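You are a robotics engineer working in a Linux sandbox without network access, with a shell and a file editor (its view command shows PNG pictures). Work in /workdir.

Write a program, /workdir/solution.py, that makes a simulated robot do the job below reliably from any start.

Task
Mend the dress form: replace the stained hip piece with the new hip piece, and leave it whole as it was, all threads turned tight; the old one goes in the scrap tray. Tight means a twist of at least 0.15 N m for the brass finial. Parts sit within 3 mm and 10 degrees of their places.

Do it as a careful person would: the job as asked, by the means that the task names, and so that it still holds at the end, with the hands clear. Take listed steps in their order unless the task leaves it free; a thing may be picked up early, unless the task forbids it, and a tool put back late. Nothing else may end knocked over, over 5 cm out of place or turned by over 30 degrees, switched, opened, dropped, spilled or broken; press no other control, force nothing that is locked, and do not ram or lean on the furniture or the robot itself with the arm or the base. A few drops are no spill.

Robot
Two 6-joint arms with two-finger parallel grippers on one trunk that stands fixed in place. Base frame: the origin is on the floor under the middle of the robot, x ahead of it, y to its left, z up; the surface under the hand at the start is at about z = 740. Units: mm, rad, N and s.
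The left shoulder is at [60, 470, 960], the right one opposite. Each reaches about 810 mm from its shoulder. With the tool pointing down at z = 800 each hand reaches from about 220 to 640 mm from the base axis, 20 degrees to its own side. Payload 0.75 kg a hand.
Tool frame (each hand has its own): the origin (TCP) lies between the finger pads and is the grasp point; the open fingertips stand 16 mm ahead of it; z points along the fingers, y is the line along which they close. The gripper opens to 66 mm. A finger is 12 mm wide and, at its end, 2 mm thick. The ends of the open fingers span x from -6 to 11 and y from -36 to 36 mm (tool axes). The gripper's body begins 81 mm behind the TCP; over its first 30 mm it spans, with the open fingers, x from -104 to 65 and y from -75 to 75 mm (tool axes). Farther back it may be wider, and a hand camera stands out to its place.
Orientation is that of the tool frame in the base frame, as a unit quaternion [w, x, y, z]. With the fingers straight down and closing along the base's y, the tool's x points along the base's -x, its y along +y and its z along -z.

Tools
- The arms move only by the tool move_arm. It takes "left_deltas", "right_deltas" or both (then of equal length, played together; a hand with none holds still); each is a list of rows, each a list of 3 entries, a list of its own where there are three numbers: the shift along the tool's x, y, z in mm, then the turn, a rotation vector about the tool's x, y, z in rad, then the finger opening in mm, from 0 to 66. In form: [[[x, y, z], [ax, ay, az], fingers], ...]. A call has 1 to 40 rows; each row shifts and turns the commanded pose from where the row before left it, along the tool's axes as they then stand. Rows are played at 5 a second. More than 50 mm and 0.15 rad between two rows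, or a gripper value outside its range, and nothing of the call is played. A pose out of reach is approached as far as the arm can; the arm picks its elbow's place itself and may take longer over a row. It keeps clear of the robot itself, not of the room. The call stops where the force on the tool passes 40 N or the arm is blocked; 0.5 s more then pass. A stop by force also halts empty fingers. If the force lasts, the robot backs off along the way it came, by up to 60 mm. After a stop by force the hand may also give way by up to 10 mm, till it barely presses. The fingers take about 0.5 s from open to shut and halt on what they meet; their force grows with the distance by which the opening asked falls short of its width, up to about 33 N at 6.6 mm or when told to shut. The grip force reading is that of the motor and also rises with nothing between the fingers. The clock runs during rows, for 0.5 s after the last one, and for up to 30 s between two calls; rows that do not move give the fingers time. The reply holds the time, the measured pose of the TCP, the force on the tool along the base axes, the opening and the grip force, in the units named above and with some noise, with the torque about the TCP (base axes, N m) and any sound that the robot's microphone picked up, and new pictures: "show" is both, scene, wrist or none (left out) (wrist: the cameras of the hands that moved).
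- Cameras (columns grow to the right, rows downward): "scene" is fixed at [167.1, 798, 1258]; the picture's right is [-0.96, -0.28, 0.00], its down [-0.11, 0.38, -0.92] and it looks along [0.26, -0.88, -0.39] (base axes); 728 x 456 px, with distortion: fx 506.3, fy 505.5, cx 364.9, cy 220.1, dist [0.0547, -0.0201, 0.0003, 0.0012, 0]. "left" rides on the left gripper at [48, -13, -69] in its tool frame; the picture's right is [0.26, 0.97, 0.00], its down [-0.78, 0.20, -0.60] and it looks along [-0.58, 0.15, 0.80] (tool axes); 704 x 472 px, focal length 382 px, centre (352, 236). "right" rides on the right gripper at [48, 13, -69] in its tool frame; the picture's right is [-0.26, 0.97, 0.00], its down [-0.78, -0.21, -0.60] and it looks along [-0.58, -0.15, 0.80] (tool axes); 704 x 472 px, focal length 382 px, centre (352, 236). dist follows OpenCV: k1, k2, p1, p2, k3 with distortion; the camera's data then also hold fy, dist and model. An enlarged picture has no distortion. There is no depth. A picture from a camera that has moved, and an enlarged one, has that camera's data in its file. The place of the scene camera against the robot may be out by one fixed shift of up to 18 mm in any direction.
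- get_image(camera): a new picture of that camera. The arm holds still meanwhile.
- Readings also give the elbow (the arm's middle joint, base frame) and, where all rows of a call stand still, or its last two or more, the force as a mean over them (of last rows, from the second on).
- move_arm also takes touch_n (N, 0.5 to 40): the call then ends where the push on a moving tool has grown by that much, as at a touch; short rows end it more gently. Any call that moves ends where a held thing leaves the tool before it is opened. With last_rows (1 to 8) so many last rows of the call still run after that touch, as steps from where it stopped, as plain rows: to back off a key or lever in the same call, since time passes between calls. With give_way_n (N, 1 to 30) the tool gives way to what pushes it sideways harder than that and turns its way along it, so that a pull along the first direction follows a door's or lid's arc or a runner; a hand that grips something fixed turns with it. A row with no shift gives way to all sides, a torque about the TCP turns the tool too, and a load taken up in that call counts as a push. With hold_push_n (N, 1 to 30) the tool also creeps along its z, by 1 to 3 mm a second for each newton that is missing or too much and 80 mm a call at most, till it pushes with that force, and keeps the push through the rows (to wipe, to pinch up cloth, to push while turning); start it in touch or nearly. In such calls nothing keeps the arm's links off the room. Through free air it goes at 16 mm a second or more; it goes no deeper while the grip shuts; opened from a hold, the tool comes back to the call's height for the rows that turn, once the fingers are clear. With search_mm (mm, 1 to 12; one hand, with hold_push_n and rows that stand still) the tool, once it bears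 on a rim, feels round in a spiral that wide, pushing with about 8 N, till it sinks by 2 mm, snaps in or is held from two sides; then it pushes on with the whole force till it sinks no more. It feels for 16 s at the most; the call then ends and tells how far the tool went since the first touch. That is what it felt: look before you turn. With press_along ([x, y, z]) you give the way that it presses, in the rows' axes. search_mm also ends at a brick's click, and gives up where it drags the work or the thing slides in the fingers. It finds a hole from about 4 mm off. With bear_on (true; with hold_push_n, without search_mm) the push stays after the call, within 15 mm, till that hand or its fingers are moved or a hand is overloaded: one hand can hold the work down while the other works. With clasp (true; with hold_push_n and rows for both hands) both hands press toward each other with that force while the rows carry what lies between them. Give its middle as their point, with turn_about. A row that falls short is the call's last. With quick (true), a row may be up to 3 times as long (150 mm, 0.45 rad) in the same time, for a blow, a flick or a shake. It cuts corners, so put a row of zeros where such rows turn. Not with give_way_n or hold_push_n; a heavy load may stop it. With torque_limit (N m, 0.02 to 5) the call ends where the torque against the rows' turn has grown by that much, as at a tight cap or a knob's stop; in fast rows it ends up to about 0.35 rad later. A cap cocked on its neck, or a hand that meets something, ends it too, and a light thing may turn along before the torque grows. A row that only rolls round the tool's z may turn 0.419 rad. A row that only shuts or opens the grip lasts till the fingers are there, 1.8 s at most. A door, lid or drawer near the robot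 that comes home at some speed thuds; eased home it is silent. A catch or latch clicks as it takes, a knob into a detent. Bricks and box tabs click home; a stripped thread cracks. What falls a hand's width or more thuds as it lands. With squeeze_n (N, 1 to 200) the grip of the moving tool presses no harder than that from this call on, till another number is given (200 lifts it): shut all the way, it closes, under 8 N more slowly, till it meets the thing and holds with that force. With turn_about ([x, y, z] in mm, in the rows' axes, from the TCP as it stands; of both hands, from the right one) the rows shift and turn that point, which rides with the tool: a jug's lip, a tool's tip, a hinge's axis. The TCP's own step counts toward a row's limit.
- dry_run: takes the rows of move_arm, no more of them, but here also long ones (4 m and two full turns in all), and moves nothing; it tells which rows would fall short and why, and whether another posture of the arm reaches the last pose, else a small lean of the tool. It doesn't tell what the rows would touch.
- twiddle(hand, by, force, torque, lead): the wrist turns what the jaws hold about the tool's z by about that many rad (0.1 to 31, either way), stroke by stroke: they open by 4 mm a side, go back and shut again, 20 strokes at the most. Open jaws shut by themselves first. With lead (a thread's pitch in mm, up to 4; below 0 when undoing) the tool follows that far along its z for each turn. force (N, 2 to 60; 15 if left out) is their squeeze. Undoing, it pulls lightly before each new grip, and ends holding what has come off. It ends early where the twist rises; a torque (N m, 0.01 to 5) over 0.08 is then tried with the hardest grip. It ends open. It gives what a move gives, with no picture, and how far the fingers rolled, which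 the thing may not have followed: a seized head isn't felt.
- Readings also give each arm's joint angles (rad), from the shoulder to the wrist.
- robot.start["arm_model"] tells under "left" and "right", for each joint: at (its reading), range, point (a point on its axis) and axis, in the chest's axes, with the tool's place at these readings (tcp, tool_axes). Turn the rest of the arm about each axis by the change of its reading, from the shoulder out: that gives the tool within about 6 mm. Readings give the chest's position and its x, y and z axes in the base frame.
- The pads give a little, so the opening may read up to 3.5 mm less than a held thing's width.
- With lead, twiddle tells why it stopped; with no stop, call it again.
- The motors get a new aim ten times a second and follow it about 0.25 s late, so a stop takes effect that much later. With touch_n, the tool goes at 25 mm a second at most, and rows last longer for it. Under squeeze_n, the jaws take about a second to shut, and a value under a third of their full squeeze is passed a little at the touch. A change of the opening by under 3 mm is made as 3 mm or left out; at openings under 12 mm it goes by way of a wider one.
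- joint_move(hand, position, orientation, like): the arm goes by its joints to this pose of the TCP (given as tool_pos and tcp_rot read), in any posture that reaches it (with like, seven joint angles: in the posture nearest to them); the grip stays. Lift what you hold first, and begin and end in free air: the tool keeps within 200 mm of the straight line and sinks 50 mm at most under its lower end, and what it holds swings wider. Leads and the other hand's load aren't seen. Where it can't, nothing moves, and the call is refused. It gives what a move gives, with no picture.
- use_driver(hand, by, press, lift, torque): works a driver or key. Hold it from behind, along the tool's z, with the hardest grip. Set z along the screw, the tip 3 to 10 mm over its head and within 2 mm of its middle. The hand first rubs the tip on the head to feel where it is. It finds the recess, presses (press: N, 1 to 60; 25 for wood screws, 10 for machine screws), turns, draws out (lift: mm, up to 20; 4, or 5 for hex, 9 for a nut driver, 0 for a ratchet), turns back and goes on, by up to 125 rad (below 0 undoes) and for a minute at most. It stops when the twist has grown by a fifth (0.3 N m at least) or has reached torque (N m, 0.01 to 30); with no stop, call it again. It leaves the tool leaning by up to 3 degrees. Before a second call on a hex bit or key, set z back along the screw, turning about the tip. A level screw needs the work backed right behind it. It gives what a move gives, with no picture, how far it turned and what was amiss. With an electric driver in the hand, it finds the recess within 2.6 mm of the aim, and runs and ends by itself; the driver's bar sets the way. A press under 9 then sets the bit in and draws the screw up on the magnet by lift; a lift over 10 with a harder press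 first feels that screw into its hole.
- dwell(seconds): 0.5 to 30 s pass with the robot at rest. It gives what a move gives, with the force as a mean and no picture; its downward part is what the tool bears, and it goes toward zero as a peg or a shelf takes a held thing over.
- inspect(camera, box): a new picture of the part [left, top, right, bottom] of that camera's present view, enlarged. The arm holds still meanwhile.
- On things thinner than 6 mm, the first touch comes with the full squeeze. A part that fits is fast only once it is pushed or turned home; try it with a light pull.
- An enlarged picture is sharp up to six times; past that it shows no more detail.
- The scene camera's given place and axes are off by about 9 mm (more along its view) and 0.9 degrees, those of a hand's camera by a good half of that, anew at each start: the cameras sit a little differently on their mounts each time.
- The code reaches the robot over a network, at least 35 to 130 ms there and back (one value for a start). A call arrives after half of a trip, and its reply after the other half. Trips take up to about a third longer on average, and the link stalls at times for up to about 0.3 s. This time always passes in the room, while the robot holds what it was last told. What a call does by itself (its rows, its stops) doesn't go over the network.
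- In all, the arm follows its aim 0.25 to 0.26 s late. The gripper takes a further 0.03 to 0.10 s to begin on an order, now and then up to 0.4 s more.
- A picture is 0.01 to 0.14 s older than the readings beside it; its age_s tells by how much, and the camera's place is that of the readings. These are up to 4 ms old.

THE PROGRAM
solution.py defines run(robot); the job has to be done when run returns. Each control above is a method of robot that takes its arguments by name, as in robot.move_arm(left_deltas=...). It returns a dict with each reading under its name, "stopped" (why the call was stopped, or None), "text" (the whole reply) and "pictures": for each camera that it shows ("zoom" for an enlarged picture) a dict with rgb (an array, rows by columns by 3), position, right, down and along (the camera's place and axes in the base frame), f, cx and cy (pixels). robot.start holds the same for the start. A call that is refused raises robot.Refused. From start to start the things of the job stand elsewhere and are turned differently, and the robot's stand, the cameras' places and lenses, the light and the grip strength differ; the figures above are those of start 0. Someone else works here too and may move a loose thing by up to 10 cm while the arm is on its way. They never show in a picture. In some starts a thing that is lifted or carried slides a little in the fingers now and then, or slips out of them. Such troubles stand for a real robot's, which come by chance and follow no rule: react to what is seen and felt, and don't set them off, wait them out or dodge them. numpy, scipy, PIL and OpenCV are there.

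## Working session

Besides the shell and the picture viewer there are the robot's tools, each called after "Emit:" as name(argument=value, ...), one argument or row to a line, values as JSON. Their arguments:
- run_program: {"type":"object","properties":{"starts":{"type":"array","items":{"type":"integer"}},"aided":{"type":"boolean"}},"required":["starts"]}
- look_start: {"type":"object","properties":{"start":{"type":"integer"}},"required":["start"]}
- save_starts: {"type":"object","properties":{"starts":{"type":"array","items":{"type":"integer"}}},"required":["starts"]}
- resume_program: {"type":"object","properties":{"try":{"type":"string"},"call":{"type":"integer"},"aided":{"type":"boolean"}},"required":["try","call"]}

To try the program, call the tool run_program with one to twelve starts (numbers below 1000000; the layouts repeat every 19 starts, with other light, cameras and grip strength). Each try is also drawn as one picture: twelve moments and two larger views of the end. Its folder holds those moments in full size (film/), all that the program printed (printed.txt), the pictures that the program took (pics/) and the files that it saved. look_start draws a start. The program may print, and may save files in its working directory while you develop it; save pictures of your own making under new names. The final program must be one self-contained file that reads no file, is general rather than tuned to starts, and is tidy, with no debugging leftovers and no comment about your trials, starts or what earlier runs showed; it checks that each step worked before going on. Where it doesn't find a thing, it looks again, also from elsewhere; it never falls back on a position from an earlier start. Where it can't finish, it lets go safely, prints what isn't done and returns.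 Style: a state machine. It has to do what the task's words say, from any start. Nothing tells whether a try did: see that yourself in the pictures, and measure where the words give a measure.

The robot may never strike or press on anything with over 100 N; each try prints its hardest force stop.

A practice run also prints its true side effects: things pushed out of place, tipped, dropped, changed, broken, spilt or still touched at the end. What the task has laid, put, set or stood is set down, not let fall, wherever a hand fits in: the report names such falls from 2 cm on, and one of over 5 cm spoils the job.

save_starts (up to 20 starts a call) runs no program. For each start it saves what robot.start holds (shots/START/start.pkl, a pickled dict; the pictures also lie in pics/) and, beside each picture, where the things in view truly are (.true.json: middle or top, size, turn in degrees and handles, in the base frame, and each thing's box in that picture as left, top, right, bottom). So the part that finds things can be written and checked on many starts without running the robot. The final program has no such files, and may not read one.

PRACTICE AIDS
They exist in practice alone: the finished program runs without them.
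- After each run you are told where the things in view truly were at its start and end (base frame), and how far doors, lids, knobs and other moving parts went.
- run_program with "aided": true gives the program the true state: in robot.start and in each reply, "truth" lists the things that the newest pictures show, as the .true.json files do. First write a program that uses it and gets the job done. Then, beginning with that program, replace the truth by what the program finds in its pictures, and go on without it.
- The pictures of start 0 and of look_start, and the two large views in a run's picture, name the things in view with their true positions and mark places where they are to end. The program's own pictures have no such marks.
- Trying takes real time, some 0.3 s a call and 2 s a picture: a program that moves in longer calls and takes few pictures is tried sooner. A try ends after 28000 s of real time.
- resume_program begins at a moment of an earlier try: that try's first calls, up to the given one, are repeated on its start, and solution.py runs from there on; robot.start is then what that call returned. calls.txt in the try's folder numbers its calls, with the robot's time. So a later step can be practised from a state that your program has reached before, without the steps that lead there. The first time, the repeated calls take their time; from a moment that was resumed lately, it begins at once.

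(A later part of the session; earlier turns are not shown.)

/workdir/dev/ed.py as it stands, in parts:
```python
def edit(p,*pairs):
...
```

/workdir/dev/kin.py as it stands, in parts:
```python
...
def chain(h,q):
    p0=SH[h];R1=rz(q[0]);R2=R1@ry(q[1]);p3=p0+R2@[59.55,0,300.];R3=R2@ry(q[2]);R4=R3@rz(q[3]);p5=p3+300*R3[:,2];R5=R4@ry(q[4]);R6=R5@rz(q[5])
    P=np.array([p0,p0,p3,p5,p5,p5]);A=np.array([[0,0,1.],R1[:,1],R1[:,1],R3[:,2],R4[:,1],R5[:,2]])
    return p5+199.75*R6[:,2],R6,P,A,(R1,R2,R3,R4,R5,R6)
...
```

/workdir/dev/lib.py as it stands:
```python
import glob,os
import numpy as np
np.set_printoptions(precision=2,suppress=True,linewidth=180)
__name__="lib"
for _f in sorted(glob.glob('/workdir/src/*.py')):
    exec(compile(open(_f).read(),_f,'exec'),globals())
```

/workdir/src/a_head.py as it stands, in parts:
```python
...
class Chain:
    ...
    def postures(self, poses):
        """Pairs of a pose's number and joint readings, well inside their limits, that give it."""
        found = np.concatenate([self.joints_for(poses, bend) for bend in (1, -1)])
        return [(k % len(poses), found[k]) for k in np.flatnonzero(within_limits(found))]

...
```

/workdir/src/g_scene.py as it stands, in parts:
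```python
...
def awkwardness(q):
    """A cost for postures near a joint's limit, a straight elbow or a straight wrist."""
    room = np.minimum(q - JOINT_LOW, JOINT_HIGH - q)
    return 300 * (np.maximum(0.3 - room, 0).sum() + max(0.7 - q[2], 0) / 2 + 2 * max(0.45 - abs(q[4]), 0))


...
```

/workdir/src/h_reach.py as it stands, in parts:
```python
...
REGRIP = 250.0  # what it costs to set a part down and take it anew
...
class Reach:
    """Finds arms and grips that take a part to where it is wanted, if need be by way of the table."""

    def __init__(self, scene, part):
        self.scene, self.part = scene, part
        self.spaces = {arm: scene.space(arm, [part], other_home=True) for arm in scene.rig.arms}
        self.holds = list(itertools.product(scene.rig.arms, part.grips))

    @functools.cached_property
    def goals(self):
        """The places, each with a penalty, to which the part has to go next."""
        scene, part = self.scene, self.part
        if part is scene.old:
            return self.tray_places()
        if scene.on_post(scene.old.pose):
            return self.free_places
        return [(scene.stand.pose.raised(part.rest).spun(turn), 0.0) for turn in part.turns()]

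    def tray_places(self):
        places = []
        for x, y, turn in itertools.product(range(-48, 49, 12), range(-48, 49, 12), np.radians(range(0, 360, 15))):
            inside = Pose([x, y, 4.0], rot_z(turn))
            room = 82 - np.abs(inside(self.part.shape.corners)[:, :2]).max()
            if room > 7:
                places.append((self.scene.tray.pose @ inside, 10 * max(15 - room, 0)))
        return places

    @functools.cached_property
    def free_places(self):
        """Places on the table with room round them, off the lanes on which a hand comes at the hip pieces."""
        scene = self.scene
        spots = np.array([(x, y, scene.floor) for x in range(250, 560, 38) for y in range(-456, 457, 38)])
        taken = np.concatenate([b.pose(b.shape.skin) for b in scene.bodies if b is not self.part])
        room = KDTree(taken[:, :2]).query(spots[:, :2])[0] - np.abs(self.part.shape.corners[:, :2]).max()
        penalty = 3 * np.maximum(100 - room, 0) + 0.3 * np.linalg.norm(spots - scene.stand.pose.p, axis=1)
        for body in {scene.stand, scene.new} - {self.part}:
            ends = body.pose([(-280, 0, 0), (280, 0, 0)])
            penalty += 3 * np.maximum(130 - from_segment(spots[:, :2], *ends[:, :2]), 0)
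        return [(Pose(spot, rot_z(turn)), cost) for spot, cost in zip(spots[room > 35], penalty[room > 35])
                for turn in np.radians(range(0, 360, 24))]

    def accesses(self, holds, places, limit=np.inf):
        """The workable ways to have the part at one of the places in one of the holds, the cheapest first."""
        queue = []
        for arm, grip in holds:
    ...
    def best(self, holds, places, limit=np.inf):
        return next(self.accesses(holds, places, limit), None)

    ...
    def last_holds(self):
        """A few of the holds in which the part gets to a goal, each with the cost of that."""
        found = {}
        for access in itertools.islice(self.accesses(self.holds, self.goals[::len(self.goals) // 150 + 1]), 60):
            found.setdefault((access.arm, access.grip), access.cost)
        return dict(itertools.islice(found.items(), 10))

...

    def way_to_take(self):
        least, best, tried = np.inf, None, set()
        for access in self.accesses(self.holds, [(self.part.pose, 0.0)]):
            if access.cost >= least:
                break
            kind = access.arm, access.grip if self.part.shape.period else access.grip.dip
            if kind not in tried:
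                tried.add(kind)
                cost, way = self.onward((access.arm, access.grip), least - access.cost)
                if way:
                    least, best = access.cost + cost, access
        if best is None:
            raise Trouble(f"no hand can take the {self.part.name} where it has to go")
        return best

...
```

```bash
cd /workdir; cat src/i_hands.py; cat dev/dbg.py
```

```text
# ---------------------------------------------------------- handling parts

class Hands:
    """Takes parts, sets them down and threads them on the post."""

    def __init__(self, scene):
        self.scene, self.rig = scene, scene.rig
        self.grip = None

    def glance(self, arm, part, shift, turn):
        """Corrects a part's pose, or that of the form it sits on, by the arm's own camera."""
        doubt = part.doubt(shift, shift / 2, turn / 2, turn)
        if part in self.scene.stack:
            doubt = spread(shift, shift / 4, 0.01, turn * bool(part.shape.period))
        view = arm.close_up(cube(part.middle, part.shape.radius + 8 + shift))
        self.scene.fit({part: doubt}, [view], 2 * shift, OWN_EYE)

    def take(self, part, access):
        scene, arm, grip = self.scene, access.arm, access.grip
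        scene.go_home(self.rig.other(arm))
        arm.jaws = grip.opening
        scene.go(arm, access.backed)
        self.glance(arm, part, 4.0, 4.0)
        arm.settle((part.pose @ grip.pose).backed(grip.backoff), within=2.0, tries=2)
        arm.glide(part.pose @ grip.pose, step=8)
        self.glance(arm, part, 2.0, 2.0)
        arm.settle(part.pose @ grip.pose, within=1.2, focus=Grip.PAD, tries=4)
        arm.set_jaws(0, squeeze_n=grip.squeeze)
        if abs(arm.opening - grip.width) > 3 + 0.1 * grip.width:
            raise Lost(part)
        self.hold(arm, part, grip)
        self.lift(arm)
        self.check_hold(arm)

    def hold(self, arm, part, grip):
        self.scene.stack.pop(part, None)
        self.grip = grip
        arm.hold(part)

    def lift(self, arm):
        """Straight up, off the post or off the table."""
        goal = arm.tool.raised(self.scene.rise(arm.held.pose))
        arm.glide(goal, step=5, free=False)
        if arm.tool.p[2] < goal.p[2] - 12:
            raise Trouble(f"the {arm.held.name} doesn't come up")

    def still_holds(self, arm):
        return arm.jaws == 0 and arm.opening > 0.6 * self.grip.width

    def check_hold(self, arm):
        if not self.still_holds(arm):
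            raise Lost(arm.held)
        self.glance(arm, arm.held, 3.0, 7.0)

    def lower(self, arm, goal):
        """Down till the part bears on what is under it."""
        for depth in (3, 6, 9, 12):
            arm.glide(goal.raised(-depth), step=2, free=False)
            if arm.tool.p[2] > goal.p[2] - depth + 1.8:
                break
        arm.relax()

    def release(self, arm):
        arm.held = None
        arm.set_jaws(self.grip.opening)
        arm.glide(arm.tool.backed(self.grip.backoff), step=8, free=False)

    def set_down(self, access):
        scene, arm, part = self.scene, access.arm, access.arm.held
        scene.go_home(self.rig.other(arm))
        scene.go(arm, access.lifted)
        if scene.in_tray(part.at(access.place)):
            self.check_tray(self.rig.other(arm))
        self.check_hold(arm)
        goal = access.place @ arm.carry.inv()
        arm.glide(goal.raised(7), step=6)
        arm.settle(goal.raised(7), within=2.5, tries=2)
        self.lower(arm, goal)
        self.release(arm)
        part.pose = access.place
        self.glance(arm, part, 4.0, 5.0)

    def check_tray(self, watcher):
        tray, before = self.scene.tray, self.scene.tray.corners
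        views = self.scene.look_round(watcher, tray.middle, 150, 380, 35, 1)
        self.scene.fit({tray: spread(3, 0.1, 0.01, 1.5)}, views, 8)
        if np.abs(tray.corners - before).max() > 6:
            raise Trouble("the scrap tray has moved")

    def thread(self, access):
        """Puts the part on the post while the other hand's camera watches."""
        scene, arm, part = self.scene, access.arm, access.arm.held
        watcher, turn = self.rig.other(arm), (scene.stand.pose.inv() @ access.place).yaw()

        def at(height):
            return scene.stand.pose.raised(height).spun(turn) @ arm.carry.inv()

        def height():
            return part.pose.p[2] - scene.stand.pose.p[2]

        def watch():
            points = np.r_[part.corners, [scene.stand.pose([0, 0, POST_TOP - 25])]]
            view = watcher.close_up(cube(points[:, None], 8))
            scene.fit({part: part.doubt(1.0, 1.0, 1.5, 1.5), scene.stand: spread(0.5, 0.5, 0.01, 0.3)}, [view], 4)

        def line_up(above):
            for _ in range(3):
                arm.settle(at(above), within=0.6, focus=arm.carry.p, weights=np.array([1, 1, 0.3, 25, 25, 10]), tries=4)
                watch()
                if np.linalg.norm((part.pose.p - scene.stand.pose.p)[:2]) < 0.9:
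                    break

        scene.go_home(watcher)
        scene.go(arm, access.lifted)
        self.check_hold(arm)
        size = part.shape.height / 2 + 40
        views = scene.look_round(watcher, scene.stand.pose([0, 0, POST_TOP - 25 + size]), size, 190, 8, 2)
        scene.fit({part: part.doubt(3, 3, 3, 3), scene.stand: spread(4, 2, 0.01, 3)}, views, 8)
        arm.glide(at(STUD_TOP + 6), step=5)
        if part.entry < STUD_TOP:
            arm.glide(at(part.entry + 5), step=4, free=False)
        line_up(part.entry + 5)
        steps = [part.entry - 6] + [z for z in (POST_TOP - 8, 160, 120, 80) if part.rest + 5 < z < part.entry]
        misses = 0
        while steps:
            arm.glide(at(steps[0]), step=2 if steps[0] > 190 else 4, free=False)
            if height() < steps[0] + 3.7:
                steps.pop(0)
                continue
            misses += 1
            if misses > 5:
                raise Trouble(f"the {part.name} doesn't go on the post")
            arm.glide(at(height() + 5), step=2, free=False)
            watch()
            line_up(height())
        if height() > part.rest + 8:
            arm.glide(at(part.rest + 3), step=4, free=False)
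        self.lower(arm, at(part.rest))
        self.view_seat(part, watcher)
        if height() > part.rest + 2.5:
            raise Trouble(f"the {part.name} sticks on the post")
        self.release(arm)
        self.view_seat(part, watcher)
        scene.mount(part)

    def view_seat(self, part, arm):
        """Finds from the side how a part sits on what is under it."""
        scene = self.scene
        scene.stack.pop(part, None)
        views = scene.look_round(arm, part.middle - 10 * UP, part.shape.radius + 20, 190, 12, 1)
        scene.fit({part: part.doubt(1.5, 3, 2, 4), scene.stand: spread(2, 1, 0.01, 2)}, views, 6)

    def get_clear(self, arm):
        """After trouble: lifts what is still held, or opens and draws back."""
        if arm.held and self.still_holds(arm):
            if self.scene.space(arm).clearance(arm.q, arm.opening, arm.load) < 12:
                self.lift(arm)
            return
        arm.held = None
        if arm.jaws == 0:
            arm.relax()
            arm.set_jaws(min(arm.opening + 22, OPEN) if arm.opening > 12 else 45)
        if self.scene.space(arm).clearance(arm.q, arm.opening) < 15:
            arm.glide(arm.tool.raised(4).backed(45), step=8, free=False)


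# -------------------------------------------------------- turning the finial

TIGHT, TIGHTENED_TO = 0.15, 0.22
PITCH, HARDEST = 1.0, 200


class Wrench:
    """One hand steadies the stand while the other turns the finial, stroke by stroke."""

    SPREAD_JAWS, PRESS = 50.0, 13.0
    CLEAR_JAWS, WIDTH, PADS_AT, BEAR_DOWN = 38.0, 24.0, 16.5, 5.0

    def __init__(self, hands):
        self.hands, self.scene, self.finial = hands, hands.scene, hands.scene.finial
        self.arm = self.scene.nearer(self.scene.stand.pose.p)
        self.helper = self.scene.rig.other(self.arm)
        self.height = self.scene.stack[self.finial]
        self.grip, self.azimuth, self.low, self.high = None, 0.0, 0.0, 0.0
        self.anchor = self.pressed_at = None

    def __enter__(self):
        scene, arm = self.scene, self.arm
        scene.go_home(arm)
        self.steady()
        backed = self.choose_sweep()
        arm.jaws = self.CLEAR_JAWS
        scene.go(arm, backed)
        self.measure(4.0)
        arm.settle(self.pose(self.azimuth).backed(30), within=2.0, tries=2)
        arm.glide(self.pose(self.azimuth), step=6)
        return self

    def __exit__(self, trouble, *_):
        if trouble is None:
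            if not self.arm.held:
                self.swing((self.low + self.high) / 2)
                self.arm.glide(self.arm.tool.backed(30), step=8)
            self.helper.relax()
            self.helper.glide(self.helper.tool.raised(8), step=3, free=False)
            self.helper.glide(self.helper.tool.backed(70), step=8)

    def on_base(self, azimuth, dip):
        """The tool pose with both fingertips on the stand's base."""
        R = aim(azimuth, dip)
        return Pose(self.scene.stand.pose.p - 36 * level(azimuth) + 17 * UP - R @ [9, 0, 15.5], R)

    def steady(self):
        scene, helper = self.scene, self.helper
        space, options = scene.space(helper), []
        natural = heading(scene.stand.pose.p - helper.chain.shoulder)
        for off, dip in itertools.product(range(-70, 71, 10), (31, 35)):
            above = self.on_base(natural + off, dip).raised(10)
            for _, q in helper.chain.postures([above]):
                back = trace(helper.chain, between(above, above.backed(70), 25), q, 0.06)
                gap = min(space.clearance(step, self.SPREAD_JAWS) for step in [q] + back) if back else 0
                if gap > 3:
                    cost = awkwardness(q) + awkwardness(back[-1]) + abs(off) + 15 * max(12 - gap, 0)
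                    options.append((cost, natural + off, dip, back[-1]))
        if not options:
            raise Trouble("no hand can steady the stand")
        _, azimuth, dip, backed = min(options, key=lambda option: option[0])
        helper.jaws = self.SPREAD_JAWS
        scene.go(helper, backed, show=True)
        scene.fit({scene.stand: spread(4, 1, 0.01, 2)}, [helper.look()], 8)
        touching = self.on_base(azimuth, dip)
        helper.glide(touching.raised(10), step=8)
        helper.settle(touching.raised(10), within=2.0, tries=2)
        helper.glide(touching, step=3, free=False)
        helper.follow(helper.line(touching, 2), free=False, push=-self.PRESS * UP)
        self.pressed_at = scene.stand.pose.p

    def axes(self, azimuth, height):
        return Pose(self.scene.stand.pose([0, 0, height]), rot_z(np.radians(azimuth)))

    def pose(self, azimuth):
        return self.axes(azimuth, self.height) @ self.anchor

    def choose_sweep(self):
        """Picks the grip and the azimuths between which the hand swings; returns joint angles to start from."""
        chain, space = self.arm.chain, self.scene.space(self.arm, [self.finial])
        self.azimuth = heading(self.scene.stand.pose.p - chain.shoulder)

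        def posture(pose):
            found = [q for _, q in chain.postures([pose]) if q[4] > 0.3 and q[2] > 0.5 and abs(q[5]) < 1.9]
            return found[0] if found and space.clearance(found[0], self.CLEAR_JAWS) > 3 else None

        def works(grip, azimuth, *heights):
            return all(posture(self.axes(azimuth, z) @ grip.pose) is not None for z in heights)

        def limit(grip, step):
            azimuth = self.azimuth
            while works(grip, azimuth + step, self.finial.seat, STUD_TOP + 7):
                azimuth += step
            return azimuth

        grips = [Grip(self.PADS_AT, 0, dip, self.WIDTH, HARDEST, 0) for dip in (90, 80, 72, 62)]
        sweeps = [(grip, limit(grip, -10), limit(grip, 10)) for grip in grips
                  if works(grip, self.azimuth, STUD_TOP + HOVER)]
        if not sweeps:
            raise Trouble("the finial is out of reach")
        self.grip, self.low, self.high = max(sweeps, key=lambda s: min(s[2] - s[1], 170) + 2 * s[0].dip)
        self.anchor = self.grip.pose
        return posture(self.pose(self.azimuth).backed(30))

    def measure(self, shift=2.5):
        """Finds the form, and then its axis by the finial alone, for the ring and the bust have play."""
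        scene, finial = self.scene, self.finial
        view = self.arm.close_up(cube(finial.pose.p, 32))
        scene.fit({scene.stand: spread(shift, 0.3, 0.01, 1.5)}, [view], 2 * shift, OWN_EYE)
        alone = Fit({finial: spread(1, 0.3, 0.5, 0)}, [view], (), 2.0, OWN_EYE)
        if alone.score(finial) > SEEN:
            scene.put(scene.stand, scene.stand.pose.shifted((alone.pose(finial).p - finial.pose.p) * [1, 1, 0]))

    def swing(self, azimuth, **options):
        """Round the finial, or with it: then the hand follows the thread and bears down a little."""
        turning = self.arm.jaws == 0 and not self.arm.held
        if turning:
            self.height += (azimuth - self.azimuth) / 360 * PITCH
            self.height = self.scene.stack[self.finial] = np.clip(self.height, self.finial.seat, self.finial.rest)
            self.scene.put(self.scene.stand, self.scene.stand.pose)
        count = int(abs(azimuth - self.azimuth) / 7) + 1
        poses = [self.pose(a) for a in np.linspace(self.azimuth, azimuth, count + 1)[1:]]
        path = trace(self.arm.chain, poses, self.arm.q)
        if path is None:
            raise Trouble("the hand can't swing round the finial")
        self.azimuth = azimuth
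        self.arm.follow(path, free=not turning, push=-self.BEAR_DOWN * turning * UP, **options)

    def grasp(self, azimuth):
        self.swing(azimuth)
        self.measure()
        if np.linalg.norm(self.scene.stand.pose.p - self.pressed_at) > 9:
            raise Trouble("the stand has crept from under the fingers")
        self.arm.settle(self.pose(azimuth), within=1.0, focus=Grip.PAD, weights=np.array([1, 1, 0.5, 22, 22, 10]), tries=3)
        self.arm.set_jaws(0, squeeze_n=HARDEST)
        if abs(self.arm.opening - self.WIDTH) > 4:
            raise Trouble("the fingers miss the finial")
        self.anchor = self.axes(azimuth, self.height).inv() @ self.arm.tool

    def let_go(self):
        self.arm.relax()
        self.arm.set_jaws(self.CLEAR_JAWS)
        self.anchor = self.grip.pose

    def comes_up(self):
        """A light pull tells whether the thread has let go; if so the hand now holds the finial."""
        before = self.arm.tool
        self.arm.glide(before.raised(8), step=3, free=False)
        if self.arm.tool.p[2] < before.p[2] + 3.5:
            self.arm.glide(before, step=3, free=False)
            return False
        self.finial.pose = self.arm.tool @ before.inv() @ self.finial.pose
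        self.hands.hold(self.arm, self.finial, self.grip)
        return True

    def unscrew(self):
        """Turns the finial till it is free, and lifts it off."""
        for _ in range(int(14 * 360 / (self.high - self.low))):
            self.grasp(self.low)
            self.swing(self.high)
            if self.height > self.finial.rest - 0.5 and self.comes_up():
                self.height = STUD_TOP + 7
                self.arm.glide(self.pose(self.azimuth), step=3, free=False)
                self.swing((self.low + self.high) / 2)
                return self.hands.lift(self.arm)
            self.let_go()
        raise Trouble("the finial doesn't come loose")

    def tighten(self):
        """Turns till the twist is there or the pads slip; returns the greatest twist."""
        running, peak, slipped = [], 0.0, 0.0
        for _ in range(int(14 * 360 / (self.high - self.low))):
            self.grasp(self.high)
            twist = 0.0
            while self.azimuth > self.low + 1 and peak < TIGHTENED_TO and slipped < 90:
                step = 4 if twist > 0.06 else 13 if self.height < self.finial.seat + 1.5 else 40
                self.swing(max(self.azimuth - step, self.low), relax=False)
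                running.append(-self.arm.twist / np.sin(np.radians(self.grip.dip)))
                twist = running[-1] - min(np.median(running), 0.09)
                slipped = slipped + step if 0.12 < peak > twist else 0.0
                peak = max(peak, twist)
            self.let_go()
            if peak >= TIGHTENED_TO or slipped >= 90:
                break
        self.measure()
        return peak
"development logging: wraps the program's classes"
import sys; sys.path.insert(0,'/workdir/dev')
import lib, pickle, time, os
from lib import *
LOG=open('log.txt','w',buffering=1)
G=dict(rig=None,T={},n=0,calls=0)
def log(*a): print(f"{G['rig'].reply['time_s'] if G['rig'] else 0:6.1f}",*a,file=LOG)
lib.log=log
def wrapm(cls,name,fn):
    old=getattr(cls,name)
    setattr(cls,name,lambda s,*a,**k: fn(old,s,*a,**k))
def _init(old,s,robot):
    class W:
        def __getattr__(w,k):
            f=getattr(robot,k)
            if not callable(f) or k=='Refused': return f
            def g(*a,**kw): G['calls']+=1;return f(*a,**kw)
            return g
    old(s,W());G['rig']=s
wrapm(Rig,'__init__',_init)
def _note(old,s,r):
    old(s,r)
    for t in r.get('truth',[]): G['T'][t['name']]=t
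    if r['stopped']: log('STOP',r['stopped'])
wrapm(Rig,'note',_note)
def d6(a,b): d=a.to(b);return np.r_[d[:3],np.degrees(d[3:])].round(1)
def ps(p): return f"{p.p.round(1)} yaw{np.degrees(p.yaw()):.0f} tilt{p.tilt():.1f}"
def draw(v,bodies,others=(),size=520):
    S=[Sighting(b,v,[o for o in list(bodies)+list(others) if o is not b],1.0) for b in bodies]
    im=v.rgb[...,::-1].copy();im=(255*(im/255.)**0.8).astype(np.uint8)
    for b,s in zip(bodies,S):
        votes=s.pull(b.pose,v.camera,0.2)[4]
        for u,k in zip(s.uv,votes): cv2.circle(im,tuple((u*16).astype(int)),20,(0,255,0) if k>0.4 else (0,0,255),-1,cv2.LINE_AA,4)
    return im
os.makedirs('f',exist_ok=True)
def _fit(old,s,spreads,views,others=(),reach=6.0,*a,**k):
    old(s,spreads,views,others,reach,*a,**k);G['n']+=1
    log(f"  fit#{G['n']}",len(views),' | '.join(f"{b.name} s{s.score(b):.2f} n{int(s._count[i].sum())} d{d6(b.pose,s.pose(b))} sd{s.doubt(b)[:3].round(1)}" for i,b in enumerate(s.bodies)))
    if len(views)<=4:
        B=[b.at(s.pose(b)) for b in s.bodies]
        cv2.imwrite(f"f/{G['n']:03d}.jpg",np.hstack([draw(v.nudged(d),B,others) for v,d in zip(views,s.state[len(B):])]),[1,80])
        if G.get('keep'):
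            W=[copy.copy(v) for v in views]
            for w in W: w._tones={};w.hands=[Body(h.name,None,h.pose) for h in w.hands];w.rgb=cv2.imencode('.jpg',w.rgb,[1,97])[1]
            pickle.dump(dict(views=W,bodies=[(b.name,b.pose,s.pose(b),spreads[b],b.shape.height) for b in s.bodies],others=[(b.name,b.pose) for b in others],T=dict(G['T'])),open(f"f/{G['n']:03d}.pkl",'wb'))
wrapm(Fit,'__init__',_fit)
def _go(old,s,arm,q,**k):
    t=time.time();old(s,arm,q,**k);log('  go',arm.hand,q.round(2),'err',d6(arm.tool,arm.chain.true_pose(q))[:3])
wrapm(Scene,'go',_go)
def _solve(old,s):
    n=old(s);log('calib',n,len(s.points),[round(s.doubt(c,c.postures([Pose([450,60*c.side,970],aim(-45*c.side,70))])[0][1]).item(),1) for c in s.chains]);return n
wrapm(Calibration,'solve',_solve)
def _settle(old,s,goal,*a,**k):
    c=G['calls'];b=d6(s.tool,goal);m=old(s,goal,*a,**k);log('  settle',s.hand,b,'->',d6(s.tool,goal),f"miss {m:.1f} n{G['calls']-c}");return m
wrapm(Arm,'settle',_settle)
def _glide(old,s,goal,*a,**k):
    old(s,goal,*a,**k);log('  glide',s.hand,goal.p.round(0),'left',d6(s.tool,goal),'F',s.rig.reply[s.hand+'_force'])
wrapm(Arm,'glide',_glide)
def _jaws(old,s,o,**k):
    old(s,o,**k);log('  jaws',s.hand,o,k,s.opening)
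wrapm(Arm,'set_jaws',_jaws)
def truth(): return '; '.join(f"{k[:14]} {t['centre']} {t['yaw']} {t['tilt']}" for k,t in G['T'].items() if 'centre' in t and 'leaf' not in k)
def dump(sc,name,J=None,state='decide'):
    pickle.dump(dict(state=state,time=sc.rig.reply['time_s'],pos=[sc.rig.reply[h+'_tool_pos'] for h in HANDS],tight=J and J.tight,grip=J and J.hands.grip,missing=J and [b.name for b in J.missing],poses={b.name:b.pose for b in sc.bodies},floor=sc.floor,stack={b.name:z for b,z in sc.stack.items()},T=G['T'],calls=G['calls'],
        arms=[dict(faults=a.chain.faults,q=a.q,command=a.command,friction=a.friction,doubt=a.doubt,drift=a.drift,jaws=a.jaws,held=a.held and a.held.name,carry=a.carry) for a in sc.rig.arms],
        start={k:v if k!='pictures' else {h:dict(p,rgb=np.zeros(p['rgb'].shape[:2]+(0,),np.uint8)) for h,p in v.items()} for k,v in sc.rig.robot.start.items()}),open(name,'wb'))

def _state(name):
    def w(old,s):
        G['job']=s;log(f"== {name} call {G['calls']}",s.part.name if s.part and name in('take','put') else '');log('   T',truth())
        if name in('decide','recover','put') and s.explored: dump(s.scene,f"s{G['calls']}.pkl",s,name)
        try: return old(s)
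        except Exception as e: log('!!',repr(e));raise
    wrapm(Job,name,w)
for n in 'explore decide unscrew take put tighten inspect recover'.split(): _state(n)
def _way(old,s,*a):
    t=time.time();w=old(s,*a);log(f'  way {w.arm.hand} dip{w.grip.dip} az{heading((w.place@w.grip.pose).R@[-1,0,1]):.0f} cost{w.cost:.0f}',ps(w.place),f'{time.time()-t:.0f}s');return w
wrapm(Reach,'way_to_take',_way);wrapm(Reach,'way_to_put',_way)
def _meas(old,s,*a):
    old(s,*a);log(f'  height {s.height:.2f} stand',ps(s.scene.stand.pose),[(G['T'].get(k,{}).get('centre'),G['T'].get(k,{}).get('yaw')) for k in('dress form stand','brass finial')])
wrapm(Wrench,'measure',_meas)
def _swing(old,s,az,**k):
    old(s,az,**k)
    if s.arm.jaws==0: log(f'  swing {az:.0f} twist {s.arm.twist:.2f} open {s.arm.opening} off',d6(s.arm.tool,s.pose(az))[:3],'F',s.scene.rig.reply[s.arm.hand+'_force'],'H',s.helper.tool.p.round(1),s.scene.rig.reply[s.helper.hand+'_force'])
wrapm(Wrench,'swing',_swing)
def resume(robot,path):
    D=pickle.load(open(path,'rb'))
    class W:
        def __getattr__(s,k): return getattr(robot,k)
    w=W();w.start=D['start']
    J=Job(w);sc=J.scene;by={b.name:b for b in sc.bodies}
    for b in sc.bodies: b.pose=D['poses'][b.name]
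    sc.floor=D['floor'];sc.stack={by[n]:z for n,z in D['stack'].items()};G['T']=D['T'];G['calls']=D['calls']
    for a,d in zip(J.rig.arms,D['arms']):
        a.chain.faults=d['faults'];a.q=d['q'];a.command=d['command'];a.friction=d['friction'];a.doubt=d['doubt'];a.drift=d['drift'];a.jaws=d['jaws'];a.held=d['held'] and by[d['held']];a.carry=d['carry']
    J.explored=True;J.tight=D['tight'];J.hands.grip=D['grip'];J.missing=[by[n] for n in D['missing']]
    J.rig.note(J.rig.robot.dwell(seconds=0.5))
    J.state=State[D.get('state','decide').upper()]
    return J

SERVO=open('servo.pkl','wb')
def _play(old,s,rows,*a,**k):
    q0=s.q
    old(s,rows,*a,**k);r=s.rig.reply
    pickle.dump(dict(hand=s.hand,t=r['time_s'],q0=q0,q=s.q,command=s.command,F=r[s.hand+'_force'],M=r[s.hand+'_wrist_torque'],held=bool(s.held),jaws=s.jaws,n=len(rows),tag=G.get('tag'),friction=s.friction),SERVO);SERVO.flush();G['tag']=None
wrapm(Arm,'play',_play)
def _follow(old,s,path,free=True,relax=True,**k):
    G['tag']=('follow',np.array([s.q,*path])[-5:],free,relax);return old(s,path,free,relax,**k)
wrapm(Arm,'follow',_follow)
def _nudge(old,s,q,*a,**k):
    G['tag']=('nudge',np.array([s.q,q]),True,True);return old(s,q,*a,**k)
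wrapm(Arm,'nudge',_nudge)
def main(robot,path=None):
    try:
        if robot.start['time_s']>0:
            if path is None:
                for f in sorted(glob.glob('/workdir/runs/*/s[0-9]*.pkl'),reverse=True):
                    D=pickle.load(open(f,'rb'))
                    if abs(D.get('time',-9)-robot.start['time_s'])<1.0 and np.abs(np.array(D['pos'])-[robot.start[h+'_tool_pos'] for h in HANDS]).max()<1.5: path=f;break
            log('resume',path);J=resume(robot,path);J.run(J.state)
        else: Job(robot).run()
    finally: log('END',truth())
```

```bash
cd /workdir; cat dev/t_plan.py dev/r.py dev/lg.sh; cat /tmp/t.py; cat dev/ed.py
```

```text
"plans the whole job offline on true poses"
from dv import *
class Rob:
    Refused=ValueError
    def __init__(s,k): s.start=pickle.load(open(f'/workdir/shots/{k}/start.pkl','rb'))
def mk(s):
    D=pickle.load(open(f'/workdir/dev/cal_{s}.pkl','rb'));T=D['truth']
    J=Job(Rob(s));sc=J.scene
    for a,v in zip(J.rig.arms,D['views']): a.chain.faults=v.chain.faults;a.q=mirrored(a,HOME)
    def P(n): t=T[n];return Pose(t['centre'][:2]+[t['foot_top_z'][0]],rot_z(np.radians(t['yaw'])))
    sc.put(sc.stand,P('dress form stand'));sc.tray.pose=P('scrap tray');sc.board.pose=P('spare part board')
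    fn=f'/workdir/dev/found_{s}.pkl'
    if not os.path.exists(fn):
        for v in D['views']: v._tones={}
        sc.find(sc.leaflet,D['views']);sc.find(sc.new,D['views'],sc.board.pose.p,135);pickle.dump((sc.leaflet.pose,sc.new.pose),open(fn,'wb'))
    sc.leaflet.pose,sc.new.pose=pickle.load(open(fn,'rb'))
    return J
def one(s):
    J=mk(s);sc=J.scene;o=f'{s}';t0=time.time()
    w=Wrench(J.hands);w.choose_sweep();sc.stack.pop(sc.finial);o+=f' turn {w.arm.hand[0]} dip{w.grip.dip} {w.high-w.low:.0f}'
    for k in range(11):
        st=J.decide()
        if st is not State.TAKE: break
        t=time.time();part=J.part;a=Reach(sc,part).way_to_take()
        sc.stack.pop(part,None)
        g1=a.cost
        a.arm.q=a.q;a.arm.hold(part);a.arm.q=a.lifted
        b=Reach(sc,part).way_to_put(a.arm,a.grip);a.arm.held=None;part.pose=b.place;a.arm.q=mirrored(a.arm,HOME)
        g2=b.cost
        if sc.on_post(b.place): sc.mount(part)
        dip=np.degrees(np.arcsin(-a.grip.pose.R[2,2]))
        o+=f" |{part.name[:3]} {a.arm.hand[0]}{dip:.0f} {g1:.0f}>{g2:.0f} {'P' if sc.on_post(b.place) else 'T' if sc.in_tray(part) else np.int32(b.place.p[:2])}"+(f' {time.time()-t:.0f}s' if time.time()-t>4 else '')
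    return o+f' {st.name} {time.time()-t0:.0f}s'
import sys,os
os.environ['OMP_NUM_THREADS']=os.environ['OPENBLAS_NUM_THREADS']='1'
sys.path.insert(0,'/workdir/dev')
import importlib
from multiprocessing import Pool
m=importlib.import_module(sys.argv[1])
import lib; sys.modules['lib']=lib
S=[int(a) for a in sys.argv[2:]] or range(19)
def f(s):
    try: return m.one(s)
    except Exception:
        import traceback; return f'{s} '+traceback.format_exc()[-700:]
if __name__=='__main__':
    with Pool(2) as p:
        for r in p.imap(f,S): print(r,flush=True)
#!/bin/bash
# lg.sh RUN_START [from-time [to-time]] : compact log
awk -v a=${2:-0} -v b=${3:-99999} '$1>=a && $1<=b' /workdir/runs/$1*/log.txt | grep -v '   T' | sed -E 's/ sd\[[^]]*\]//g; s/ +/ /g; s/\[ /[/g; s/ \]/]/g; s/-0\. /0 /g; s/([0-9])\.([] ])/\1\2/g' | cut -c1-${W:-150}
import sys; sys.path.insert(0,'/workdir/dev')
from t_plan import *
import lib
def gs(g): return f"dip{g.dip} w{g.width} az{heading(g.pose.R@[-1,0,1]):.0f}"
old=Reach.onward
def onward(s,hold,limit=np.inf):
    c,w=old(s,hold,limit)
    if s.part is s.scene.new: print('  onward',hold[0].hand,gs(hold[1]),round(c),w and (w.place.p.round(0),round(np.degrees(w.place.yaw())),round(w.cost)), [(a.hand[0],gs(g),round(v)) for (a,g),v in list(s.__dict__.get('last_holds',{}).items())[:4]])
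    return c,w
Reach.onward=onward
o2=Reach.way_to_take
n=[0]
def wt(s):
    if s.part is s.scene.new:
        n[0]+=1
        if n[0]>2: sys.exit()
        print('take at',s.part.pose.p.round(0),np.degrees(s.part.pose.yaw()).round(),'stand',s.scene.stand.pose.p,np.degrees(s.scene.stand.pose.yaw()))
    return o2(s)
Reach.way_to_take=wt
print(one(int(sys.argv[1])))
def edit(p,*pairs):
    p='/workdir/'+p;s=open(p).read()
    for a,b in pairs:
        if isinstance(a,tuple):
            i=s.index(a[0]);j=s.index(a[1],i) if a[1] else len(s);s=s[:i]+b+s[j:]
        else:
            assert a in s,(p,a);s=s.replace(a,b)
    open(p,'w').write(s)
```

```bash
cd /workdir; sed -i 's/round(c),w and/np.round(c),w and/' /tmp/t.py; python3 /tmp/t.py 5 2>&1 | tail -30
```

```text
  onward left dip28 w53 az180 501.0 None [('r', 'dip28 w53 az180', 84), ('r', 'dip28 w53 az0', 84), ('r', 'dip33 w53 az180', 97), ('r', 'dip33 w53 az0', 97)]
  onward left dip39 w53 az180 492.0 None [('r', 'dip28 w53 az180', 84), ('r', 'dip28 w53 az0', 84), ('r', 'dip33 w53 az180', 97), ('r', 'dip33 w53 az0', 97)]
  onward left dip60 w50 az180 474.0 None [('r', 'dip28 w53 az180', 84), ('r', 'dip28 w53 az0', 84), ('r', 'dip33 w53 az180', 97), ('r', 'dip33 w53 az0', 97)]
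  onward left dip39 w53 az0 473.0 None [('r', 'dip28 w53 az180', 84), ('r', 'dip28 w53 az0', 84), ('r', 'dip33 w53 az180', 97), ('r', 'dip33 w53 az0', 97)]
  onward left dip60 w50 az0 468.0 None [('r', 'dip28 w53 az180', 84), ('r', 'dip28 w53 az0', 84), ('r', 'dip33 w53 az180', 97), ('r', 'dip33 w53 az0', 97)]
  onward left dip75 w50 az180 464.0 None [('r', 'dip28 w53 az180', 84), ('r', 'dip28 w53 az0', 84), ('r', 'dip33 w53 az180', 97), ('r', 'dip33 w53 az0', 97)]
  onward left dip75 w50 az0 460.0 None [('r', 'dip28 w53 az180', 84), ('r', 'dip28 w53 az0', 84), ('r', 'dip33 w53 az180', 97), ('r', 'dip33 w53 az0', 97)]
  onward left dip90 w50 az180 453.0 None [('r', 'dip28 w53 az180', 84), ('r', 'dip28 w53 az0', 84), ('r', 'dip33 w53 az180', 97), ('r', 'dip33 w53 az0', 97)]
  onward left dip90 w50 az0 452.0 None [('r', 'dip28 w53 az180', 84), ('r', 'dip28 w53 az0', 84), ('r', 'dip33 w53 az180', 97), ('r', 'dip33 w53 az0', 97)]
  onward left dip20 w46 az180 451.0 None [('r', 'dip28 w53 az180', 84), ('r', 'dip28 w53 az0', 84), ('r', 'dip33 w53 az180', 97), ('r', 'dip33 w53 az0', 97)]
  onward left dip47 w46 az180 443.0 None [('r', 'dip28 w53 az180', 84), ('r', 'dip28 w53 az0', 84), ('r', 'dip33 w53 az180', 97), ('r', 'dip33 w53 az0', 97)]
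  onward left dip47 w46 az0 436.0 None [('r', 'dip28 w53 az180', 84), ('r', 'dip28 w53 az0', 84), ('r', 'dip33 w53 az180', 97), ('r', 'dip33 w53 az0', 97)]
  onward left dip53 w46 az180 424.0 None [('r', 'dip28 w53 az180', 84), ('r', 'dip28 w53 az0', 84), ('r', 'dip33 w53 az180', 97), ('r', 'dip33 w53 az0', 97)]
  onward left dip14 w46 az180 421.0 None [('r', 'dip28 w53 az180', 84), ('r', 'dip28 w53 az0', 84), ('r', 'dip33 w53 az180', 97), ('r', 'dip33 w53 az0', 97)]
  onward left dip53 w46 az0 417.0 None [('r', 'dip28 w53 az180', 84), ('r', 'dip28 w53 az0', 84), ('r', 'dip33 w53 az180', 97), ('r', 'dip33 w53 az0', 97)]
  onward left dip33 w53 az180 inf None [('r', 'dip28 w53 az180', 84), ('r', 'dip28 w53 az0', 84), ('r', 'dip33 w53 az180', 97), ('r', 'dip33 w53 az0', 97)]
take at [250. 152. 740.] 48.0 stand [395.   8. 740.] -141.0
  onward left dip33 w53 az180 511.0 (array([288., 152., 740.]), 96, 59) [('r', 'dip28 w53 az180', 84), ('r', 'dip28 w53 az0', 84), ('r', 'dip33 w53 az180', 97), ('r', 'dip33 w53 az0', 97)]
  onward left dip28 w53 az180 497.0 None [('r', 'dip28 w53 az180', 84), ('r', 'dip28 w53 az0', 84), ('r', 'dip33 w53 az180', 97), ('r', 'dip33 w53 az0', 97)]
  onward left dip39 w53 az180 492.0 None [('r', 'dip28 w53 az180', 84), ('r', 'dip28 w53 az0', 84), ('r', 'dip33 w53 az180', 97), ('r', 'dip33 w53 az0', 97)]
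  onward left dip60 w50 az180 473.0 None [('r', 'dip28 w53 az180', 84), ('r', 'dip28 w53 az0', 84), ('r', 'dip33 w53 az180', 97), ('r', 'dip33 w53 az0', 97)]
  onward left dip75 w50 az180 463.0 None [('r', 'dip28 w53 az180', 84), ('r', 'dip28 w53 az0', 84), ('r', 'dip33 w53 az180', 97), ('r', 'dip33 w53 az0', 97)]
  onward left dip90 w50 az180 452.0 None [('r', 'dip28 w53 az180', 84), ('r', 'dip28 w53 az0', 84), ('r', 'dip33 w53 az180', 97), ('r', 'dip33 w53 az0', 97)]
  onward left dip90 w50 az0 451.0 None [('r', 'dip28 w53 az180', 84), ('r', 'dip28 w53 az0', 84), ('r', 'dip33 w53 az180', 97), ('r', 'dip33 w53 az0', 97)]
  onward left dip20 w46 az180 451.0 None [('r', 'dip28 w53 az180', 84), ('r', 'dip28 w53 az0', 84), ('r', 'dip33 w53 az180', 97), ('r', 'dip33 w53 az0', 97)]
  onward left dip47 w46 az180 443.0 None [('r', 'dip28 w53 az180', 84), ('r', 'dip28 w53 az0', 84), ('r', 'dip33 w53 az180', 97), ('r', 'dip33 w53 az0', 97)]
  onward left dip53 w46 az180 423.0 None [('r', 'dip28 w53 az180', 84), ('r', 'dip28 w53 az0', 84), ('r', 'dip33 w53 az180', 97), ('r', 'dip33 w53 az0', 97)]
  onward left dip75 w50 az0 411.0 None [('r', 'dip28 w53 az180', 84), ('r', 'dip28 w53 az0', 84), ('r', 'dip33 w53 az180', 97), ('r', 'dip33 w53 az0', 97)]
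  onward left dip14 w46 az180 270.0 None [('r', 'dip28 w53 az180', 84), ('r', 'dip28 w53 az0', 84), ('r', 'dip33 w53 az180', 97), ('r', 'dip33 w53 az0', 97)]
  onward left dip33 w53 az180 inf None [('r', 'dip28 w53 az180', 84), ('r', 'dip28 w53 az0', 84), ('r', 'dip33 w53 az180', 97), ('r', 'dip33 w53 az0', 97)]
```

```bash
cd /workdir; cat > /tmp/e.py <<'EOF'
import sys; sys.path.insert(0,'/workdir/dev')
from ed import edit
edit('src/h_reach.py',(('    def onward(','    def way_to_take'),'''    @functools.cached_property
    def stopovers(self):
        """Places on the table that a last hold reaches, each with the least that the way on from there costs."""
        least = {}
        for (arm, grip), cost in self.last_holds.items():
            for k, q in arm.chain.postures([place @ grip.pose for place, _ in self.free_places]):
                place, penalty = self.free_places[k]
                least[place] = min(least.get(place, np.inf), REGRIP + penalty / 3 + cost + grip.penalty + awkwardness(q))
        return least

    @functools.lru_cache(maxsize=None)
    def surcharge(self, place):
        """What the way on from a stopover costs beyond that."""
        up = self.best(self.last_holds, [(place, REGRIP + dict(self.free_places)[place] / 3)])
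        return up.cost + self.last_holds[up.arm, up.grip] - self.stopovers[place] if up else np.inf

    def onward(self, hold, limit=np.inf):
        """The cost and the way to a goal, or to a place from which another hold gets the part there."""
        way = self.best([hold], self.goals, limit)
        cost = way.cost if way else limit
        if cost > 3 * REGRIP and self.goals is not self.free_places:
            for down in itertools.islice(self.accesses([hold], list(self.stopovers.items()), cost), 200):
                if down.cost >= cost:
                    break
                if down.cost + self.surcharge(down.place) < cost:
                    cost, way = down.cost + self.surcharge(down.place), down
        return cost, way

'''))
EOF
python3 /tmp/e.py; cd dev; time python3 r.py t_plan
```

```text
0 turn l dip80 160 |fin l72 31>131 [250 -76] |nec l72 29>156 [478 456] |bus r44 35>213 [ 554 -228] |sta r28 141>29 T 4s |new l47 216>92 P |bus r44 37>22 P |nec l72 47>26 P 11s |fin l72 40>18 P TIGHTEN 21s
1 turn r dip90 210 |fin r72 27>110 [440   0] |nec r90 18>149 [ 516 -456] |bus r38 17>239 [ 478 -190] |sta r33 19>11 T |new l47 92>357 P |bus r38 33>10 P |nec r90 29>14 P |fin r72 35>20 P TIGHTEN 5s
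2 turn l dip72 160 |fin r72 33>122 [ 250 -114] |nec r72 32>174 [ 250 -380] |bus r38 29>158 [ 402 -456] |sta r33 88>18 T |new l33 22>16 P |bus r38 25>15 P |nec r72 48>33 P |fin r72 30>21 P TIGHTEN 8s
3 turn r dip80 160 |fin r72 31>78 [ 250 -114] |nec r72 31>158 [ 554 -418] |bus r38 31>194 [ 250 -456] |sta r33 99>16 T |new l33 23>55 P |bus r38 39>36 P |nec r72 48>24 P |fin r72 30>21 P TIGHTEN 8s
4 turn l dip90 210 |fin l72 32>83 [554 152] |nec r72 37>99 [250 -76] |bus r38 22>115 [ 516 -114] |sta r33 23>17 T |new l33 18>11 P |bus r38 26>6 P |nec r72 53>26 P 4s |fin l72 32>17 P TIGHTEN 10s
5 turn l dip72 140 |fin l72 33>155 [440 190] |nec r72 32>182 [ 554 -418] |bus r38 181>160 [ 288 -456] |sta r28 84>28 T |new l33 18>425 [288 114] |new r33 31>81 P |bus r38 30>168 P |nec r72 48>25 P 12s |fin l72 28>21 P TIGHTEN 22s
6 turn l dip90 210 |fin l90 20>73 [478 114] |nec r72 35>95 [440 -38] |bus l38 19>240 [554 190] |sta r33 47>14 T |new l33 19>11 P |bus l38 25>11 P |nec r72 54>17 P |fin l90 28>9 P TIGHTEN 6s
7 turn r dip90 200 |fin r90 22>63 [250   0] |nec r90 22>116 [ 250 -114] |bus l38 70>167 [554 380] |sta r33 40>15 T |new l90 74>458 [364 418] |new l33 19>90 P |bus l38 24>60 P |nec r90 34>12 P |fin r90 25>8 P TIGHTEN 9s
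8 turn l dip72 140 |fin l72 33>69 [326   0] |nec l72 30>104 [288 152] |bus r38 57>140 [ 250 -152] |sta r33 82>16 T |new l33 21>10 P |bus r38 27>42 P |nec l72 50>23 P 7s |fin l72 33>17 P TIGHTEN 15s
9 turn l dip80 160 |fin l72 30>97 [554 266] |nec l72 29>212 [326  38] |bus l58 128>492 [554 418] |sta l20 259>73 T |new l53 107>501 P |bus l58 130>120 P |nec l72 53>17 P |fin l72 29>17 P TIGHTEN 7s
10 turn l dip80 180 |fin l72 31>70 [326  38] |nec l72 28>140 [250 -76] |bus l38 18>155 [250 456] |sta l33 20>380 [402 -76] 5s |sta r33 33>4 T |new l33 35>16 P |bus l38 34>15 P |nec l72 68>18 P 6s |fin l72 32>17 P TIGHTEN 16s
11 turn l dip72 160 |fin l72 32>125 [250  76] |nec r72 36>169 [ 288 -342] |bus l38 24>339 [250 418] |sta r20 235>74 T |new l33 23>62 P |bus l38 29>31 P |nec r72 48>35 P |fin l72 31>19 P TIGHTEN 9s
12 turn l dip90 200 |fin l90 15>118 [554 380] |nec l72 23>153 [440   0] |bus r38 27>179 [ 516 -304] |sta r33 39>18 T |new l33 24>11 P |bus r38 28>15 P |nec l72 60>24 P |fin l90 19>14 P TIGHTEN 4s
13 turn l dip90 200 |fin l90 21>67 [478 114] |nec l90 21>114 [516 266] |bus r38 25>163 [ 250 -114] |sta r33 81>20 T |new l47 189>184 P |bus r38 25>9 P |nec l90 32>9 P |fin l90 26>8 P TIGHTEN 8s
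14 turn l dip72 120 |fin l72 33>78 [288  38] |nec l72 32>140 [326 152] |bus r44 34>163 [ 554 -380] |sta r28 159>31 T |new l33 19>27 P |bus r44 35>24 P |nec l72 50>24 P 7s |fin l72 32>21 P TIGHTEN 14s
15 turn l dip90 210 |fin l90 31>64 [326  76] |nec l90 22>84 [326 228] |bus l38 18>174 [250 342] |sta l20 80>269 T |new l33 19>16 P |bus l38 28>11 P |nec l90 30>16 P |fin l72 31>18 P TIGHTEN 3s
16 turn l dip72 120 |fin l72 32>73 [326  76] |nec l72 31>127 [250 190] |bus r44 175>160 [250 -38] |sta r39 349>35 T |new l75 72>869 [402   0] |new r39 48>334 P |bus r44 37>159 P |nec l72 50>27 P 8s |fin l72 30>21 P TIGHTEN 13s
17 turn r dip72 120 |fin r72 33>70 [288   0] |nec r72 31>102 [ 288 -152] |bus l38 24>162 [250 152] |sta r33 21>13 T |new l33 43>30 P |bus l38 25>9 P |nec r72 50>23 P 5s |fin r72 33>18 P TIGHTEN 9s
18 turn r dip72 120 |fin r72 33>74 [ 326 -114] |nec r72 32>130 [250   0] |bus l44 93>198 [478 456] |sta l39 339>479 [364  38] 4s |sta r33 25>16 T |new l39 41>327 P |bus l44 33>83 P |nec r72 55>20 P 9s |fin r72 30>22 P TIGHTEN 19s
real	1m53.458s
user	3m25.980s
sys	0m0.503s
```

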